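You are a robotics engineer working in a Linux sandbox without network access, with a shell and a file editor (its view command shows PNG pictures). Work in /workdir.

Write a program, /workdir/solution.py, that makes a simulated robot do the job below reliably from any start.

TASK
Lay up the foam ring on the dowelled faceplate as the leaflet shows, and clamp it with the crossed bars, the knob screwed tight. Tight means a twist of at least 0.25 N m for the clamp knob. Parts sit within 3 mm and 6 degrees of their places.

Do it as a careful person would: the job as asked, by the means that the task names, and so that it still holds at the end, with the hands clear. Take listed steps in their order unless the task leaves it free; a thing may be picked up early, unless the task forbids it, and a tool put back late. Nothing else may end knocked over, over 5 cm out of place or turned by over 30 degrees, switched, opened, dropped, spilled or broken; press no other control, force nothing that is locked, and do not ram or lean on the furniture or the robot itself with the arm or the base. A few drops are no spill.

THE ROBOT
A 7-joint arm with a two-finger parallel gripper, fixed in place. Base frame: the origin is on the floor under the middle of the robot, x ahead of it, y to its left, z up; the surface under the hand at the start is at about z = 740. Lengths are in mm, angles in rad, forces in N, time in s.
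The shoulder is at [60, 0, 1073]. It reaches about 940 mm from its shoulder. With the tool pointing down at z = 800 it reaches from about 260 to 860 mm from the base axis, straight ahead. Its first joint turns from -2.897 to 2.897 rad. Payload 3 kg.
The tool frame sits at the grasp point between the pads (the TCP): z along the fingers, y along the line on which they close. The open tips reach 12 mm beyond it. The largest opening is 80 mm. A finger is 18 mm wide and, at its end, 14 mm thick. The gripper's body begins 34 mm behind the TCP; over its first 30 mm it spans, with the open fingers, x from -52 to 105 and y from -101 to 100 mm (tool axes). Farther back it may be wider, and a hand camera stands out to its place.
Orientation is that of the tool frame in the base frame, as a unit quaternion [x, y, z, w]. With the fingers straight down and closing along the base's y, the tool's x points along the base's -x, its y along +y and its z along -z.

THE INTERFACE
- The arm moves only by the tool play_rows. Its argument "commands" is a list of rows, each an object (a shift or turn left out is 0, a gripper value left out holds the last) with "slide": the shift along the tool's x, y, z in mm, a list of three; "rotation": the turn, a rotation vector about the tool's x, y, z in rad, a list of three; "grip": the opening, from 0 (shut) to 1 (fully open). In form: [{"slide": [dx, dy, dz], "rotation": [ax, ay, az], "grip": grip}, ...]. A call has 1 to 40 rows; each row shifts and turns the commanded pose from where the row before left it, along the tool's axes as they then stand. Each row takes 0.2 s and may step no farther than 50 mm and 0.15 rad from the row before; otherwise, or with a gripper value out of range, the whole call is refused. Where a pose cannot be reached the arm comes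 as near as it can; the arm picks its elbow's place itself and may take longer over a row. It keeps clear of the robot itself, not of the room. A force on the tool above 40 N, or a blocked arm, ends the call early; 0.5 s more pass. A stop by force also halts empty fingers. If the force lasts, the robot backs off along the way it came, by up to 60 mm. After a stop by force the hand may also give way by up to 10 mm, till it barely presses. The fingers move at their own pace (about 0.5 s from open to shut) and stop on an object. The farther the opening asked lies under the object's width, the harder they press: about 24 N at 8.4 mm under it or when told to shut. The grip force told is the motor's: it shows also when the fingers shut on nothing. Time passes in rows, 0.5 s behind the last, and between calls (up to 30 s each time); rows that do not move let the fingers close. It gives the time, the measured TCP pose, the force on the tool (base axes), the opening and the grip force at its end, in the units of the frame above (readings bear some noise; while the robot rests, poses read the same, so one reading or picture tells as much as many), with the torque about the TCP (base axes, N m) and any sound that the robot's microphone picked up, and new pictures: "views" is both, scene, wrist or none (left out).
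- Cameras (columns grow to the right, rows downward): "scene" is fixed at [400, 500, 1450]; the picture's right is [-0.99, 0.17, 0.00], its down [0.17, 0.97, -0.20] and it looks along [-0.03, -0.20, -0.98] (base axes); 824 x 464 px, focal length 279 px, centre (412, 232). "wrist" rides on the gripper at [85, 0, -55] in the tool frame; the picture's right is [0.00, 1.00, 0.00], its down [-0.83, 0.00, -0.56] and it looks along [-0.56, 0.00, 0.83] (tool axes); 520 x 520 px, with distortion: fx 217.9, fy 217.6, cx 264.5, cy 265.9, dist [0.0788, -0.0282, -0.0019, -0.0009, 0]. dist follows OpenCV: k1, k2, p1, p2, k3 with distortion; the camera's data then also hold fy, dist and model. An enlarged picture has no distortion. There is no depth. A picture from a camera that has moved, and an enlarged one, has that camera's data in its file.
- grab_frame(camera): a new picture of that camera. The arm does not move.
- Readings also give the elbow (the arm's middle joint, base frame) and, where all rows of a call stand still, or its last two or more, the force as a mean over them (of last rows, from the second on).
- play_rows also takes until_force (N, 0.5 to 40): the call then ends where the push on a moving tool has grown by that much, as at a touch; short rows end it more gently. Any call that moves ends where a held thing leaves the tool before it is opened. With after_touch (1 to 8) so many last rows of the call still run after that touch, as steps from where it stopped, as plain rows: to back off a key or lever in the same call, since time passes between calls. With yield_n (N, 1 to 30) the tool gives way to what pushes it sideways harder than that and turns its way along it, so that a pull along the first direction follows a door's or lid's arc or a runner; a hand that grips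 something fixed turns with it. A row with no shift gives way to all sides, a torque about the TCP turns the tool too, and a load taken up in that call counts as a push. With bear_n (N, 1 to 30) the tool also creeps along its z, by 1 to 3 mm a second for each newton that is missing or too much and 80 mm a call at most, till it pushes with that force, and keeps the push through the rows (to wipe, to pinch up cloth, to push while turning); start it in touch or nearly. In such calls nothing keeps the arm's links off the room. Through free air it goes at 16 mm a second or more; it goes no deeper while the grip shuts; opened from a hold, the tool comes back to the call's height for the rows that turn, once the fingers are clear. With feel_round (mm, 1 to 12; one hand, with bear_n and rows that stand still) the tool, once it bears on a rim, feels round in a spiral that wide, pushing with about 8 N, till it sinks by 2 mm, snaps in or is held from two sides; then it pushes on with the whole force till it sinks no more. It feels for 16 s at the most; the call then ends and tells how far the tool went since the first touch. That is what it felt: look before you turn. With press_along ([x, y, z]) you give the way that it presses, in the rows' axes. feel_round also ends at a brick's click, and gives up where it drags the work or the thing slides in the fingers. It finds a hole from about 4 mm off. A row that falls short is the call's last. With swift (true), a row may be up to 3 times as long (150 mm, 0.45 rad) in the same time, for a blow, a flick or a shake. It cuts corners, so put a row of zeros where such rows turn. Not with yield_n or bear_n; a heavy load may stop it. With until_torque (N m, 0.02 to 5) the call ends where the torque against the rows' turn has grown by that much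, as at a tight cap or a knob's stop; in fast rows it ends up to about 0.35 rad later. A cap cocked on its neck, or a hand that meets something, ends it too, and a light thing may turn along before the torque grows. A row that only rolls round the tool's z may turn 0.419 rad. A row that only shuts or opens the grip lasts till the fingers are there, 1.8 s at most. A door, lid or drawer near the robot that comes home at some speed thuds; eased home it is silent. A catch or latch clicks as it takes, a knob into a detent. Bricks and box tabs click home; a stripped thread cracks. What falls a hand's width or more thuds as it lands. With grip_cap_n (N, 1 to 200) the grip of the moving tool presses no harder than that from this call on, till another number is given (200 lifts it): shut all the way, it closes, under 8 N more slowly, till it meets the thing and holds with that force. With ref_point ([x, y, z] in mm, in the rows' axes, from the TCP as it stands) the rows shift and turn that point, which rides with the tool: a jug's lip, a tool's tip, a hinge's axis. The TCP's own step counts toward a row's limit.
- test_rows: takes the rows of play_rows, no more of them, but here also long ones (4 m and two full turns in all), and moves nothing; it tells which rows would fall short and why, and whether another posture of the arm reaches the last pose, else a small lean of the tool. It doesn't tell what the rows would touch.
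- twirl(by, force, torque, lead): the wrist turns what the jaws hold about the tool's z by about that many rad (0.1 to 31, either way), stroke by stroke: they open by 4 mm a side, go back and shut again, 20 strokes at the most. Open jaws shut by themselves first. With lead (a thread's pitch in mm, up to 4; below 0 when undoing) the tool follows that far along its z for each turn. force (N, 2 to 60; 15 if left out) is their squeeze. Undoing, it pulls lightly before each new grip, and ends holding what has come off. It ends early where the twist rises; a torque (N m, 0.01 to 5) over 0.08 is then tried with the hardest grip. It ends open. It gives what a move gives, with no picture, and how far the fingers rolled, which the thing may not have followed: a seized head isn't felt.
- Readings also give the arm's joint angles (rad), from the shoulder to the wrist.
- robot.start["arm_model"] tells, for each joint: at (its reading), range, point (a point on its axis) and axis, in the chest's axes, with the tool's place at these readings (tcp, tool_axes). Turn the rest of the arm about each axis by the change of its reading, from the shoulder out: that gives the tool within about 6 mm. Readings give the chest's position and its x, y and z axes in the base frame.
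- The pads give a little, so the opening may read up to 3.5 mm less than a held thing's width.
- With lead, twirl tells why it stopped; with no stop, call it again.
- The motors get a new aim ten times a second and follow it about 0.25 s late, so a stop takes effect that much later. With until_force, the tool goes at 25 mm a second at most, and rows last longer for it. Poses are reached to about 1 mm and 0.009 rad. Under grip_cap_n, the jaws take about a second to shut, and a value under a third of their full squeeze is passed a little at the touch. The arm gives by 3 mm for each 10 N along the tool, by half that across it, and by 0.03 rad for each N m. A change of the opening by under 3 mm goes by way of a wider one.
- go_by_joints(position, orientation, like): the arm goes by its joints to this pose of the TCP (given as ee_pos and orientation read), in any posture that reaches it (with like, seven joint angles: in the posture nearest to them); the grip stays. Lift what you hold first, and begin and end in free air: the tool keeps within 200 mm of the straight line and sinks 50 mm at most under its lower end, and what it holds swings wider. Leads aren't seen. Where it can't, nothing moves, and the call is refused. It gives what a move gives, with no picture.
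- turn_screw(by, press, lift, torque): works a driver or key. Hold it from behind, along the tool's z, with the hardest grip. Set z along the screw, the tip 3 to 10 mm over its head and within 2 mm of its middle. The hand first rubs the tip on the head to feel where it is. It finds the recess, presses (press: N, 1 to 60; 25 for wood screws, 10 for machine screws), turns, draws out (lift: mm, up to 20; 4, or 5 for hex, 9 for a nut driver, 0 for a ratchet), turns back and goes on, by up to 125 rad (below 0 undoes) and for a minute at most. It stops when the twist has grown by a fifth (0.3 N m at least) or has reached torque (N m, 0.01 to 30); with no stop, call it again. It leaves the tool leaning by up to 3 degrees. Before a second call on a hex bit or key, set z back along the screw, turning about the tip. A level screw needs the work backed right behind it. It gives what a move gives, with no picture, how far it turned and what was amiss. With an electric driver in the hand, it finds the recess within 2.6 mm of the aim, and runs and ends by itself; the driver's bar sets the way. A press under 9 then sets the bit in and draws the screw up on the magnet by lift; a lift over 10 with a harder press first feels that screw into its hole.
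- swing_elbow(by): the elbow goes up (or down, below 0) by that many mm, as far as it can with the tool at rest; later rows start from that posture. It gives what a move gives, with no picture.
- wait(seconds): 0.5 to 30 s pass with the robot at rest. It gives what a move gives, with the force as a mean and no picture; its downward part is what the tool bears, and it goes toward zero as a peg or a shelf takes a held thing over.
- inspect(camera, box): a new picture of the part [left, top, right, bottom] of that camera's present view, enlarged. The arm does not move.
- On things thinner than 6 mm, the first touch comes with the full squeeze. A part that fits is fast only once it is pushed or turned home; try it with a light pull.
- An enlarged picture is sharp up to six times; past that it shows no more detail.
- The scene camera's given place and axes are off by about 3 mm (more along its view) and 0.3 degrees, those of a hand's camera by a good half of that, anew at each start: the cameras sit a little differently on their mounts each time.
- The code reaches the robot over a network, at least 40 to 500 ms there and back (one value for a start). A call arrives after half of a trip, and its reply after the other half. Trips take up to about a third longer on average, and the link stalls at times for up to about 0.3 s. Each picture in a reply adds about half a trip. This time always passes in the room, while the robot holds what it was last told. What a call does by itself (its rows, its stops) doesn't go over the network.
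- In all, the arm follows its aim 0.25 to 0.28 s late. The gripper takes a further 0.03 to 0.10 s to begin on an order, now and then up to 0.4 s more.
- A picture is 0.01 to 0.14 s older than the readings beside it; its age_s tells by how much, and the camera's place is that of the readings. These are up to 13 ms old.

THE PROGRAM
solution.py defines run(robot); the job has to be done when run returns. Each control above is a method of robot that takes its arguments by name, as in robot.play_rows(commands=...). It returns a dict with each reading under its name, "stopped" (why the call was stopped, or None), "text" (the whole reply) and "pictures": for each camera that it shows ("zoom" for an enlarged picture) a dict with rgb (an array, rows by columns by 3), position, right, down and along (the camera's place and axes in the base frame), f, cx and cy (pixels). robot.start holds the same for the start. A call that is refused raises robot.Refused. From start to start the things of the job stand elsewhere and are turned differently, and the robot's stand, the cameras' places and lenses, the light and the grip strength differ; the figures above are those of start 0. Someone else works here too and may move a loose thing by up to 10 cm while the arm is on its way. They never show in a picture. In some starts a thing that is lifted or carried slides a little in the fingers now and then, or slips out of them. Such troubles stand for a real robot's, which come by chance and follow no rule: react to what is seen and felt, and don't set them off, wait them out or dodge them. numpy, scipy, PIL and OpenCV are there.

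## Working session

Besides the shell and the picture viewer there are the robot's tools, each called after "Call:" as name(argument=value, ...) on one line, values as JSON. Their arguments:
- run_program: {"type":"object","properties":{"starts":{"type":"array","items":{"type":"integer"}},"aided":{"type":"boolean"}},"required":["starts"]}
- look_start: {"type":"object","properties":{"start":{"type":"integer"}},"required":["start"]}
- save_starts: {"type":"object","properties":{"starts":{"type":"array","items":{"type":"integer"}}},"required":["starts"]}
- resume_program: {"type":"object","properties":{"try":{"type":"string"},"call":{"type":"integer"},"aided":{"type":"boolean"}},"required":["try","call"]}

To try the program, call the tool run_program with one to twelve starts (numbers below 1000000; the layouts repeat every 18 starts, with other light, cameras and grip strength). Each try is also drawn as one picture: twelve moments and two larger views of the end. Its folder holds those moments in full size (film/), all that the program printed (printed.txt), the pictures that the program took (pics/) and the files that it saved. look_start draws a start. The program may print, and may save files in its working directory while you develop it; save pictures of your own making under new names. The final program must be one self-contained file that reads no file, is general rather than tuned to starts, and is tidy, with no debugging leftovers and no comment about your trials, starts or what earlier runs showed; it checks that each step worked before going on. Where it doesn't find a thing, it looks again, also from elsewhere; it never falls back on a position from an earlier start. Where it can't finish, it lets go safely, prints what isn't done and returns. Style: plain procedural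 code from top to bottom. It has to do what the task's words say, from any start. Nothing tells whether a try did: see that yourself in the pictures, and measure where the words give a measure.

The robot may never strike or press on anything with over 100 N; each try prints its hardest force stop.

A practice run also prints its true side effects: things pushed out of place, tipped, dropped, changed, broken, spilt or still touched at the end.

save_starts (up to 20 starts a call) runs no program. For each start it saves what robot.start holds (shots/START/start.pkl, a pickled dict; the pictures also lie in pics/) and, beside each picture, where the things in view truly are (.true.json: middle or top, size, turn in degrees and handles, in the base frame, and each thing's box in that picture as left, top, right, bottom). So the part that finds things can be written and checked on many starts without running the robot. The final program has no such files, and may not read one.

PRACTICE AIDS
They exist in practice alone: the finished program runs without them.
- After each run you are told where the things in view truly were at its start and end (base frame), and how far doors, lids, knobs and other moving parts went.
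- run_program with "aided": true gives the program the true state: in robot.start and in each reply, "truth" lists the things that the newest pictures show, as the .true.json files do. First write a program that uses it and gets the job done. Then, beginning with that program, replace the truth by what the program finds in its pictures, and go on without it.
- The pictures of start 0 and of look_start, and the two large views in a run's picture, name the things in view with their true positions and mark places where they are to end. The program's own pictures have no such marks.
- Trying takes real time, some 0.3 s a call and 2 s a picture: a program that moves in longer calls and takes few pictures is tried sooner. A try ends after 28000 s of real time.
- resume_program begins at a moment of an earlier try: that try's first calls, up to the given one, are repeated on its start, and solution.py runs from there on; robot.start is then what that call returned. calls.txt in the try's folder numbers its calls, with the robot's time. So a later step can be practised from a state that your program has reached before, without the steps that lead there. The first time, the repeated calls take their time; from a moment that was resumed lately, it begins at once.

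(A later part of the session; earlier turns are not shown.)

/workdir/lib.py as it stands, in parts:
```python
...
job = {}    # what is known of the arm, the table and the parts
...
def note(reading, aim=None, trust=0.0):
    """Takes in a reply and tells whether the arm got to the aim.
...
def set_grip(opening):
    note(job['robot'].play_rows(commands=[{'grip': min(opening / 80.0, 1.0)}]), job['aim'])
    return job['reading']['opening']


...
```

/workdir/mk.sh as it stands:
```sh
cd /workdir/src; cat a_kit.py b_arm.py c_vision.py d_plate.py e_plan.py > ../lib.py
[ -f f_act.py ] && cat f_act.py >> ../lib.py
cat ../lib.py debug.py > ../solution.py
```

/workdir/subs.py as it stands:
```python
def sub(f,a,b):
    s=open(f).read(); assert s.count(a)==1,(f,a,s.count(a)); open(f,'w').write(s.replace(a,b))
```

```bash
cd /workdir && cat > solution.py <<'E'
def run(robot):
    print(robot.start['text'][:900])
    robot.grab_frame(camera='wrist')
E
```

```text
(no output)
```

Call:
resume_program(try="062_start185", call=354)

```text
start 185: the program ran to its end; ended at 538 s after 1 calls; force stops 0; side effects: blank high is still touched; picture: runs/066_start185/film.png
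truly, at the start (base frame, mm): green foam segment middle [413.0, 376.0, 752.0], turned 0.0 degrees; green foam segment middle [594.0, 497.0, 752.0], turned 0.0 degrees; green foam segment middle [479.0, -168.0, 752.0], turned 15.0 degrees; green foam segment middle [591.0, 24.0, 752.0], turned 180.0 degrees; cream foam segment middle [402.0, 491.0, 752.0], turned -174.0 degrees; cream foam segment middle [653.0, 588.0, 752.0], turned 6.0 degrees; cream foam segment middle [395.0, 29.0, 752.0], turned 179.0 degrees; cream foam segment middle [588.0, -65.0, 752.0], turned 177.0 degrees; pink foam segment middle [460.0, 727.0, 752.0], turned -161.0 degrees; pink foam segment middle [582.0, 401.0, 752.0], turned -3.0 degrees; pink foam segment middle [415.0, -59.0, 752.0], turned 175.0 degrees; pink foam segment middle [755.0, -73.0, 752.0], turned 17.0 degrees; centre prop middle [703.0, 213.0, 777.0], turned 162.0 degrees; plain clamp bar middle [419.0, 633.0, 750.0], turned 4.0 degrees; blue clamp bar middle [528.0, -285.0, 750.0], turned 163.0 degrees; thick washer middle [711.0, 105.0, 745.0], turned -112.0 degrees
truly, at the end (base frame, mm): green foam segment middle [416.0, 264.0, 774.0], turned 45.0 degrees; green foam segment middle [524.0, 156.0, 774.0], turned -135.0 degrees; green foam segment middle [415.0, 156.0, 774.0], turned 134.0 degrees; green foam segment middle [524.0, 265.0, 774.0], turned -45.0 degrees; cream foam segment middle [394.0, 210.0, 799.0], turned 90.0 degrees; cream foam segment middle [470.0, 135.0, 799.0], turned 179.0 degrees; cream foam segment middle [470.0, 284.0, 799.0], turned 0.0 degrees; pink foam segment middle [418.0, 262.0, 824.0], turned 45.0 degrees; pink foam segment middle [522.0, 262.0, 824.0], turned -45.0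 degrees; pink foam segment middle [522.0, 158.0, 824.0], turned -135.0 degrees; pink foam segment middle [419.0, 158.0, 824.0], turned 135.0 degrees; centre prop middle [469.0, 211.0, 799.0], turned -109.0 degrees; plain clamp bar middle [470.0, 209.0, 847.0], turned 90.0 degrees; blue clamp bar middle [469.0, 210.0, 857.0], turned -180.0 degrees; thick washer middle [711.0, 105.0, 745.0], turned -112.0 degrees; clamp knob middle [633.0, 167.0, 754.0], turned -161.0 degrees
t: 538.1
ee_pos: [509.9, 210.7, 864.7]
orientation: [-0.004, 1.0, -0.005, -0.004]
force: [2.5, -1.3, 0.9]
ft_torque: [-0.01, -0.01, 0.03]
opening: 33.2
grip_force: 27.5
joint angles: [0.393, 0.215, 0.045, 2.405, -0.033, 0.532, 0.456]
elbow: [190.7, 58.9, 1363.4]
joints allow a turn about the tool's z of: [1.745, -4.712]
chest position: [-0.2, 0.1, 1073.0]
chest axes: [[1.0, 0.0, 0.0], [0.0, 1.0, 0.0], [0.0, 0.0, 1.0]]
stopped in row 10: the force on the tool changed by as much as was asked; the commanded pose now lies on the row's line, as far along as the tool got
```

```bash
cd /workdir && cp final_v4.py solution.py
```

```text
(no output)
```

```bash
cd /workdir && cat > solution.py <<'E'
def run(robot):
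    print(robot.start['text'][:900])
    for _ in range(4):
        reply = robot.twirl(by=25, force=15, torque=0.45, lead=1.5)
        print([l for l in reply['text'].splitlines() if not l.startswith(('chest', 'elbow', 'joint'))])
        if reply['stopped']:
            break
E
```

```text
(no output)
```

Call:
resume_program(try="062_start185", call=397)

```text
start 185: the program ran to its end; ended at 772 s after 3 calls; force stops 1, the hardest at 40 N; side effects: none; picture: runs/067_start185/film.png
truly, at the start (base frame, mm): green foam segment middle [413.0, 376.0, 752.0], turned 0.0 degrees; green foam segment middle [594.0, 497.0, 752.0], turned 0.0 degrees; green foam segment middle [479.0, -168.0, 752.0], turned 15.0 degrees; green foam segment middle [591.0, 24.0, 752.0], turned 180.0 degrees; cream foam segment middle [402.0, 491.0, 752.0], turned -174.0 degrees; cream foam segment middle [653.0, 588.0, 752.0], turned 6.0 degrees; cream foam segment middle [395.0, 29.0, 752.0], turned 179.0 degrees; cream foam segment middle [588.0, -65.0, 752.0], turned 177.0 degrees; pink foam segment middle [460.0, 727.0, 752.0], turned -161.0 degrees; pink foam segment middle [582.0, 401.0, 752.0], turned -3.0 degrees; pink foam segment middle [415.0, -59.0, 752.0], turned 175.0 degrees; pink foam segment middle [755.0, -73.0, 752.0], turned 17.0 degrees; centre prop middle [703.0, 213.0, 777.0], turned 162.0 degrees; plain clamp bar middle [419.0, 633.0, 750.0], turned 4.0 degrees; blue clamp bar middle [528.0, -285.0, 750.0], turned 163.0 degrees; thick washer middle [711.0, 105.0, 745.0], turned -112.0 degrees
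truly, at the end (base frame, mm): green foam segment middle [416.0, 264.0, 774.0], turned 45.0 degrees; green foam segment middle [524.0, 156.0, 774.0], turned -135.0 degrees; green foam segment middle [415.0, 156.0, 774.0], turned 134.0 degrees; green foam segment middle [524.0, 265.0, 774.0], turned -45.0 degrees; cream foam segment middle [394.0, 210.0, 799.0], turned 90.0 degrees; cream foam segment middle [470.0, 135.0, 799.0], turned 179.0 degrees; cream foam segment middle [545.0, 210.0, 799.0], turned -90.0 degrees; cream foam segment middle [470.0, 284.0, 799.0], turned 0.0 degrees; pink foam segment middle [418.0, 262.0, 824.0], turned 45.0 degrees; pink foam segment middle [522.0, 262.0, 824.0], turned -45.0 degrees; pink foam segment middle [522.0, 158.0, 824.0], turned -135.0 degrees; pink foam segment middle [419.0, 158.0, 824.0], turned 135.0 degrees; centre prop middle [469.0, 211.0, 799.0], turned -109.0 degrees; plain clamp bar middle [470.0, 209.0, 847.0], turned 90.0 degrees; blue clamp bar middle [471.0, 210.0, 847.0], turned 180.0 degrees; thick washer middle [469.0, 210.0, 862.0], turned -23.0 degrees
0.99 times; it has an f, cx and cy of its own
['t: 663.0', 'ee_pos: [469.9, 209.8, 895.7]', 'orientation: [0.579, 0.815, 0.019, -0.002]', 'force: [0.5, -0.2, -0.3]', 'mean force: [0.12, -0.35, 0.15]', 'ft_torque: [0.02, -0.01, 0.02]', 'opening: 66.4', 'grip_force: 0.1', 'stops so far: 1, the hardest at 40 N', 'fingers rolled: 18.326', 'strokes: 7']
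['t: 727.3', 'ee_pos: [469.7, 210.0, 892.6]', 'orientation: [0.584, 0.811, 0.018, -0.001]', 'force: [0.5, -0.3, -0.4]', 'mean force: [-0.11, -0.05, -0.02]', 'ft_torque: [-0.04, 0.02, -0.06]', 'opening: 66.4', 'grip_force: 0.1', 'stops so far: 1, the hardest at 40 N', 'fingers rolled: 15.708', 'strokes: 6']
['t: 772.3', 'ee_pos: [469.6, 209.9, 891.4]', 'orientation: [0.99, -0.142, 0.007, -0.014]', 'force: [-0.7, 0.1, -0.1]', 'mean force: [-0.27, 0.1, -0.03]', 'ft_torque: [-0.02, 0.0, -0.01]', 'opening: 66.4', 'grip_force: 0.2', 'stops so far: 1, the hardest at 40 N', 'fingers rolled: 3.63', 'strokes: 5', 'stopped: the twist at the wrist rose to the torque asked for']
```

```bash
cd /workdir && cp final_v4.py solution.py
```

```text
(no output)
```

```bash
cd /workdir && for d in runs/064_*; do grep -h -E "twirl|stands_on_stud|fit fit_held knob|lower_onto_pins .* knob|PUT BACK" $d/log.txt | head -5 | sed -E 's/\{.by[^}]*\}//' | cut -c1-190; echo; done | head -70; cat > solution.py <<'E'
import numpy as np
from scipy.spatial.transform import Rotation
def show(reply):
    print([l for l in reply['text'].splitlines() if not l.startswith(('chest', 'elbow', 'joint'))])
def run(robot):
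    show(robot.start)
    show(robot.twirl(by=2.5, force=15, torque=0.45, lead=1.5))
E
```

```text
 509 1007.1   fit fit_held knob met 0.92 [ 0.24 -1.74 -0.3 ] [0.69 0.21 0.  ] at [554.56 -41.63 938.19]
 514 1015.5 lower_onto_pins True knob nudge 1.0 depth 7.1 z 897.8 err [-0.2  -0.26 10.36] rot [1.85 3.47 2.56] F [-0.3, -0.9, 0.4]
 515 1015.5 VIEW 99 stands_on_stud
 515 1015.5   fit fit_held knob met 0.98 [ 0.66 -0.75 -1.17] [0.07 0.15 0.  ] at [552.78 -41.58 904.17]
 515 1015.5 stands_on_stud STUD True

 393  632.9   fit fit_held knob met 0.91 [-0.17  0.1  -0.76] [ 0.01 -0.25 -0.01] at [468.84 208.59 937.24]
 398  640.0 lower_onto_pins True knob nudge 1.0 depth 8.0 z 897.5 err [0.15 0.06 9.47] rot [-1.4  -0.97 -7.37] F [0.0, 0.5, 0.7]
 399  640.0 VIEW 84 stands_on_stud
 399  640.0   fit fit_held knob met 0.98 [-0.47 -0.07  0.3 ] [-0.34 -1.02  0.01] at [469.44 210.05 903.67]
 399  640.0 stands_on_stud STUD True

 383  629.3   fit fit_held knob met 0.95 [ 0.51  0.46 -0.35] [0.85 0.83 0.01] at [ 445.52 -147.06  936.75]
 396  645.5 lower_onto_pins True knob nudge 1.0 depth 7.7 z 897.9 err [0.29 0.47 9.76] rot [ 5.93  1.09 -2.9 ] F [-0.6, -0.1, -0.2]
 397  645.5 VIEW 80 stands_on_stud
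 397  645.5   fit fit_held knob met 0.98 [-0.03 -0.01  0.04] [0.72 1.28 0.01] at [ 445.31 -148.1   904.2 ]
 397  645.5 stands_on_stud STUD True

 397  680.2   fit fit_held knob met 0.94 [-0.67  1.42 -0.73] [ 0.65 -0.79  0.01] at [420.64 261.65 937.19]
 403  689.3 lower_onto_pins True knob nudge 1.0 depth 7.4 z 898.5 err [-0.05 -0.11 10.13] rot [ 0.28 -0.84  2.87] F [0.3, 0.4, -0.1]
 404  689.3 VIEW 80 stands_on_stud
 404  689.3   fit fit_held knob met 0.95 [-0.17  1.19 -0.95] [-0.95  0.27 -0.  ] at [421.15 260.26 903.6 ]
 404  689.3 stands_on_stud STUD True

 544  900.6   fit fit_held knob met 0.94 [-1.41  1.21 -0.79] [-0.29 -1.09  0.01] at [420.23 313.52 936.01]
 550  908.5 lower_onto_pins True knob nudge 1.0 depth 7.4 z 898.7 err [ 0.25  0.12 10.13] rot [ 6.17 -3.12  0.47] F [0.7, -0.6, -1.6]
 551  908.5 VIEW 118 stands_on_stud
 551  908.5   fit fit_held knob met 0.98 [-0.46  0.06 -0.56] [-1.29 -0.77 -0.  ] at [419.65 311.03 903.8 ]
 551  908.5 stands_on_stud STUD True

 473  903.7   fit fit_held knob met 0.94 [ 0.54  1.06 -0.89] [ 0.1   0.15 -0.  ] at [502.88 303.15 937.54]
 478  911.9 lower_onto_pins True knob nudge 1.0 depth 7.7 z 897.9 err [-0.36  0.03  9.83] rot [ 2.01  2.57 -0.01] F [0.8, 0.2, -1.3]
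 479  911.9 VIEW 97 stands_on_stud
 479  911.9   fit fit_held knob met 0.95 [ 0.61  1.1  -0.83] [ 0.19 -0.57  0.  ] at [501.72 304.89 903.22]
 479  911.9 stands_on_stud STUD True

 424  628.2   fit fit_held knob met 0.90 [ 0.22  0.57 -0.33] [ 0.51  0.07 -0.  ] at [431.05 374.14 937.05]
 429  635.0 lower_onto_pins True knob nudge 1.0 depth 7.8 z 897.5 err [0.19 0.23 9.66] rot [4.45 0.89 2.8 ] F [0.0, 0.6, 0.2]
 430  635.0 VIEW 83 stands_on_stud
 430  635.0   fit fit_held knob met 0.87 [-0.03  0.82 -0.53] [-0.03 -0.06 -0.01] at [431.67 374.53 903.71]
 430  635.0 stands_on_stud STUD True

 429  675.2   fit fit_held knob met 0.98 [ 0.96 -0.57 -1.16] [-0.01  0.1   0.  ] at [ 482.39 -112.58  937.87]
 437  684.9 lower_onto_pins True knob nudge 1.0 depth 7.9 z 898.2 err [0.26 0.12 9.56] rot [ 2.63  1.49 -0.08] F [0.0, -2.0, -1.8]
 438  684.9 VIEW 83 stands_on_stud
 438  684.9   fit fit_held knob met 0.97 [ 0.15 -0.08 -0.37] [ 0.   -0.13  0.  ] at [ 481.99 -113.33  904.01]
 438  684.9 stands_on_stud STUD True

 396  691.5   fit fit_held knob met 0.94 [ 0.68 -0.21 -0.16] [-0.61  0.93 -0.  ] at [ 310.94 -420.73  938.6 ]
 402  699.5 lower_onto_pins True knob nudge 1.0 depth 7.2 z 899.8 err [-0.18 -0.05 10.32] rot [-0.09 -5.39  3.38] F [-1.5, -2.6, -2.1]
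 403  699.5 VIEW 81 stands_on_stud
 403  699.5   fit fit_held knob met 0.97 [ 0.23  0.1  -0.51] [-0.63  1.42  0.  ] at [ 309.49 -419.91  904.77]
 403  699.5 stands_on_stud STUD True

 476  806.8   fit fit_held knob met 0.94 [ 1.28 -1.57 -0.26] [-0.03  1.14  0.01] at [365.04 376.4  938.71]
 488  823.4 lower_onto_pins False knob nudge 1.0 depth 3.4 z 903.1 err [-0.28  0.07 14.07] rot [ 1.54 -5.31 -2.04] F [3.2, -1.9, 0.0]
 491  825.9   fit fit_held knob met 0.44 [-2.76  0.16 -0.76] [1.43 0.04 0.01] at [359.92 372.67 938.38]
 497  840.2 put_back PUT BACK
 514  869.9   fit fit_held knob met 0.94 [ 1.25 -1.65 -0.61] [-0.05  1.25  0.  ] at [362.99 377.08 939.36]
```

Call:
resume_program(try="062_start185", call=397)

```text
start 185: the program ran to its end; ended at 606 s after 1 calls; force stops 0; side effects: none; picture: runs/068_start185/film.png
truly, at the start (base frame, mm): green foam segment middle [413.0, 376.0, 752.0], turned 0.0 degrees; green foam segment middle [594.0, 497.0, 752.0], turned 0.0 degrees; green foam segment middle [479.0, -168.0, 752.0], turned 15.0 degrees; green foam segment middle [591.0, 24.0, 752.0], turned 180.0 degrees; cream foam segment middle [402.0, 491.0, 752.0], turned -174.0 degrees; cream foam segment middle [653.0, 588.0, 752.0], turned 6.0 degrees; cream foam segment middle [395.0, 29.0, 752.0], turned 179.0 degrees; cream foam segment middle [588.0, -65.0, 752.0], turned 177.0 degrees; pink foam segment middle [460.0, 727.0, 752.0], turned -161.0 degrees; pink foam segment middle [582.0, 401.0, 752.0], turned -3.0 degrees; pink foam segment middle [415.0, -59.0, 752.0], turned 175.0 degrees; pink foam segment middle [755.0, -73.0, 752.0], turned 17.0 degrees; centre prop middle [703.0, 213.0, 777.0], turned 162.0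 degrees; plain clamp bar middle [419.0, 633.0, 750.0], turned 4.0 degrees; blue clamp bar middle [528.0, -285.0, 750.0], turned 163.0 degrees; thick washer middle [711.0, 105.0, 745.0], turned -112.0 degrees
truly, at the end (base frame, mm): green foam segment middle [416.0, 264.0, 774.0], turned 45.0 degrees; green foam segment middle [524.0, 156.0, 774.0], turned -135.0 degrees; green foam segment middle [415.0, 156.0, 774.0], turned 134.0 degrees; green foam segment middle [524.0, 265.0, 774.0], turned -45.0 degrees; cream foam segment middle [394.0, 210.0, 799.0], turned 90.0 degrees; cream foam segment middle [470.0, 135.0, 799.0], turned 179.0 degrees; cream foam segment middle [545.0, 210.0, 799.0], turned -90.0 degrees; pink foam segment middle [418.0, 262.0, 824.0], turned 45.0 degrees; pink foam segment middle [522.0, 262.0, 824.0], turned -45.0 degrees; pink foam segment middle [522.0, 158.0, 824.0], turned -135.0 degrees; pink foam segment middle [419.0, 158.0, 824.0], turned 135.0 degrees; centre prop middle [469.0, 211.0, 799.0], turned -109.0 degrees; plain clamp bar middle [470.0, 209.0, 847.0], turned 90.0 degrees; blue clamp bar middle [471.0, 210.0, 847.0], turned 180.0 degrees; thick washer middle [469.0, 210.0, 862.0], turned -23.0 degrees; clamp knob middle [470.0, 210.0, 889.0], turned -35.0 degrees
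['0.99 times; it has an f, cx and cy of its own']
['t: 605.7', 'ee_pos: [468.1, 209.8, 898.1]', 'orientation: [0.529, 0.848, 0.013, -0.008]', 'force: [0.1, -0.3, 0.0]', 'mean force: [0.63, 0.51, -0.1]', 'ft_torque: [0.02, -0.01, -0.01]', 'opening: 66.8', 'grip_force: 0.2', 'stops so far: 1, the hardest at 40 N', 'fingers rolled: 2.496', 'strokes: 2']
```

```bash
cd /workdir && cp final_v4.py solution.py
```

```text
(no output)
```

```bash
cd /workdir && cat > solution.py <<'E'
def show(reply):
    print([l for l in reply['text'].splitlines() if not l.startswith(('chest', 'elbow', 'joint'))])
def run(robot):
    show(robot.wait(seconds=0.5))
E
```

```text
(no output)
```

Call:
resume_program(try="062_start185", call=397)

```text
start 185: the program ran to its end; ended at 599 s after 1 calls; force stops 0; side effects: blank knob is still touched; picture: runs/069_start185/film.png
truly, at the start (base frame, mm): green foam segment middle [413.0, 376.0, 752.0], turned 0.0 degrees; green foam segment middle [594.0, 497.0, 752.0], turned 0.0 degrees; green foam segment middle [479.0, -168.0, 752.0], turned 15.0 degrees; green foam segment middle [591.0, 24.0, 752.0], turned 180.0 degrees; cream foam segment middle [402.0, 491.0, 752.0], turned -174.0 degrees; cream foam segment middle [653.0, 588.0, 752.0], turned 6.0 degrees; cream foam segment middle [395.0, 29.0, 752.0], turned 179.0 degrees; cream foam segment middle [588.0, -65.0, 752.0], turned 177.0 degrees; pink foam segment middle [460.0, 727.0, 752.0], turned -161.0 degrees; pink foam segment middle [582.0, 401.0, 752.0], turned -3.0 degrees; pink foam segment middle [415.0, -59.0, 752.0], turned 175.0 degrees; pink foam segment middle [755.0, -73.0, 752.0], turned 17.0 degrees; centre prop middle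 [703.0, 213.0, 777.0], turned 162.0 degrees; plain clamp bar middle [419.0, 633.0, 750.0], turned 4.0 degrees; blue clamp bar middle [528.0, -285.0, 750.0], turned 163.0 degrees; thick washer middle [711.0, 105.0, 745.0], turned -112.0 degrees
truly, at the end (base frame, mm): green foam segment middle [416.0, 264.0, 774.0], turned 45.0 degrees; green foam segment middle [524.0, 156.0, 774.0], turned -135.0 degrees; green foam segment middle [415.0, 156.0, 774.0], turned 134.0 degrees; green foam segment middle [524.0, 265.0, 774.0], turned -45.0 degrees; cream foam segment middle [394.0, 210.0, 799.0], turned 90.0 degrees; cream foam segment middle [470.0, 135.0, 799.0], turned 179.0 degrees; cream foam segment middle [545.0, 210.0, 799.0], turned -90.0 degrees; pink foam segment middle [418.0, 262.0, 824.0], turned 45.0 degrees; pink foam segment middle [522.0, 262.0, 824.0], turned -45.0 degrees; pink foam segment middle [522.0, 158.0, 824.0], turned -135.0 degrees; pink foam segment middle [419.0, 158.0, 824.0], turned 135.0 degrees; centre prop middle [469.0, 211.0, 799.0], turned -109.0 degrees; plain clamp bar middle [470.0, 209.0, 847.0], turned 90.0 degrees; blue clamp bar middle [471.0, 210.0, 847.0], turned 180.0 degrees; thick washer middle [469.0, 210.0, 862.0], turned -23.0 degrees; clamp knob middle [470.0, 210.0, 890.0], turned 109.0 degrees
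['t: 599.2', 'ee_pos: [469.7, 208.7, 898.5]', 'orientation: [-0.638, 0.77, 0.008, 0.011]', 'force: [2.8, 0.7, 0.3]', 'mean force: [3.06, 1.09, -0.15]', 'ft_torque: [0.01, -0.01, 0.02]', 'opening: 43.8', 'grip_force: 3.1', 'stops so far: 1, the hardest at 40 N']
```

```bash
cd /workdir && cp final_v4.py solution.py; ls runs/062_start185/pics | grep png | tail -14; cat mont.py
```

```text
377_zoom.png
379_zoom.png
384_zoom.png
387_zoom.png
403_zoom.png
405_zoom.png
410_zoom.png
413_zoom.png
425_zoom.png
427_zoom.png
432_zoom.png
435_zoom.png
442_zoom.png
452_zoom.png
import sys,cv2,numpy as np
run,n,size=sys.argv[1],int(sys.argv[2]),int(sys.argv[3])
ims=[]
for k in sys.argv[4:]:
    im=cv2.imread(f'runs/{run}/pics/{int(k):03d}_zoom.png'); h,w=im.shape[:2]; s=size/max(h,w)
    im=cv2.resize(im,None,fx=s,fy=s,interpolation=cv2.INTER_AREA); c=np.zeros((size,size,3),np.uint8); c[:im.shape[0],:im.shape[1]]=im[:size,:size]
    cv2.putText(c,k,(5,18),0,0.6,(0,255,255),2); ims.append(c)
while len(ims)%n: ims.append(0*ims[0])
cv2.imwrite('pics/v.png',np.vstack([np.hstack(ims[i:i+n]) for i in range(0,len(ims),n)]))
```

```bash
cd /workdir && cat > solution.py <<'E'
def show(reply):
    print([l for l in reply['text'].splitlines() if not l.startswith(('chest', 'elbow', 'joint'))])
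def run(robot):
    show(robot.start)
    show(robot.play_rows(commands=[{'grip': 0.0}]))
E
grep -n "set_grip" src/[a-f]*.py
```

```text
src/b_arm.py:58:def set_grip(opening):
src/debug.py:47:_wrap('set_grip', lambda r, o: '%.1f -> %.1f' % (o, r))
src/debug.py:98:        set_grip(70)
src/f_act.py:105:        set_grip(0)
src/f_act.py:110:        set_grip(opening)
src/f_act.py:121:    set_grip(grip_width(kind) + RELEASE_GAP)
```

Call:
resume_program(try="062_start185", call=387)

```text
start 185: the program ran to its end; ended at 587 s after 1 calls; force stops 1, the hardest at 40 N; side effects: blank knob is still touched; picture: runs/070_start185/film.png
truly, at the start (base frame, mm): green foam segment middle [413.0, 376.0, 752.0], turned 0.0 degrees; green foam segment middle [594.0, 497.0, 752.0], turned 0.0 degrees; green foam segment middle [479.0, -168.0, 752.0], turned 15.0 degrees; green foam segment middle [591.0, 24.0, 752.0], turned 180.0 degrees; cream foam segment middle [402.0, 491.0, 752.0], turned -174.0 degrees; cream foam segment middle [653.0, 588.0, 752.0], turned 6.0 degrees; cream foam segment middle [395.0, 29.0, 752.0], turned 179.0 degrees; cream foam segment middle [588.0, -65.0, 752.0], turned 177.0 degrees; pink foam segment middle [460.0, 727.0, 752.0], turned -161.0 degrees; pink foam segment middle [582.0, 401.0, 752.0], turned -3.0 degrees; pink foam segment middle [415.0, -59.0, 752.0], turned 175.0 degrees; pink foam segment middle [755.0, -73.0, 752.0], turned 17.0 degrees; centre prop middle [703.0, 213.0, 777.0], turned 162.0 degrees; plain clamp bar middle [419.0, 633.0, 750.0], turned 4.0 degrees; blue clamp bar middle [528.0, -285.0, 750.0], turned 163.0 degrees; thick washer middle [711.0, 105.0, 745.0], turned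 -112.0 degrees
truly, at the end (base frame, mm): green foam segment middle [416.0, 264.0, 774.0], turned 45.0 degrees; green foam segment middle [524.0, 156.0, 774.0], turned -135.0 degrees; green foam segment middle [415.0, 156.0, 774.0], turned 134.0 degrees; green foam segment middle [524.0, 265.0, 774.0], turned -45.0 degrees; cream foam segment middle [394.0, 210.0, 799.0], turned 90.0 degrees; cream foam segment middle [470.0, 135.0, 799.0], turned 179.0 degrees; pink foam segment middle [418.0, 262.0, 824.0], turned 45.0 degrees; pink foam segment middle [522.0, 262.0, 824.0], turned -45.0 degrees; pink foam segment middle [522.0, 158.0, 824.0], turned -135.0 degrees; pink foam segment middle [419.0, 158.0, 824.0], turned 135.0 degrees; centre prop middle [469.0, 211.0, 799.0], turned -109.0 degrees; plain clamp bar middle [470.0, 209.0, 847.0], turned 90.0 degrees; blue clamp bar middle [471.0, 210.0, 847.0], turned 180.0 degrees; thick washer middle [469.0, 210.0, 862.0], turned -23.0 degrees; clamp knob middle [632.0, 166.0, 754.0], turned -161.0 degrees; dowelled faceplate middle [470.0, 210.0, 812.0], turned -90.0 degrees
['t: 585.0', 'ee_pos: [633.6, 165.7, 762.4]', 'orientation: [0.996, -0.092, 0.001, 0.0]', 'force: [0.0, 0.0, 0.3]', 'mean force: [-1.04, -0.4, 2.33]', 'ft_torque: [0.0, 0.03, -0.06]', 'opening: 44.5', 'grip_force: 10.5', 'stops so far: 1, the hardest at 40 N', 'stopped in row 1: the force on the tool passed its limit at 40 N (the readings are from after the stop); the commanded pose is now the measured one']
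['t: 586.5', 'ee_pos: [633.5, 165.7, 762.5]', 'orientation: [0.996, -0.092, 0.0, 0.0]', 'force: [0.2, 0.8, 0.1]', 'mean force: [-0.03, -0.09, 0.31]', 'ft_torque: [0.04, 0.02, 0.01]', 'opening: 43.6', 'grip_force: 26.9', 'stops so far: 1, the hardest at 40 N']
```

```bash
cd /workdir && cp final_v4.py solution.py
```

```text
(no output)
```

```bash
cd /workdir && python3 - <<'E'
from subs import sub
sub('src/b_arm.py', """def set_grip(opening):
    note(job['robot'].play_rows(commands=[{'grip': min(opening / 80.0, 1.0)}]), job['aim'])
    return job['reading']['opening']
""", '''def set_grip(opening):
    """Opens or shuts the fingers. A stop by force halts them, so the order is then given once more."""
    for _ in range(2):
        if note(job['robot'].play_rows(commands=[{'grip': min(opening / 80.0, 1.0)}]), job['aim']):
            break
''')
sub('src/debug.py', "'%.1f -> %.1f' % (o, r))", "'%.1f -> %.1f' % (o, job['reading']['opening']))")
E
sh mk.sh; cp lib.py solution.py; python3 lint.py; diff final_v4.py solution.py; cp solution.py final_v5.py; cp -r src src_bak15; python3 -c "import solution"
```

```text
unused []
1887 lines
437,438c437,440
<     note(job['robot'].play_rows(commands=[{'grip': min(opening / 80.0, 1.0)}]), job['aim'])
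<     return job['reading']['opening']
---
>     """Opens or shuts the fingers. A stop by force halts them, so the order is then given once more."""
>     for _ in range(2):
>         if note(job['robot'].play_rows(commands=[{'grip': min(opening / 80.0, 1.0)}]), job['aim']):
>             break
```

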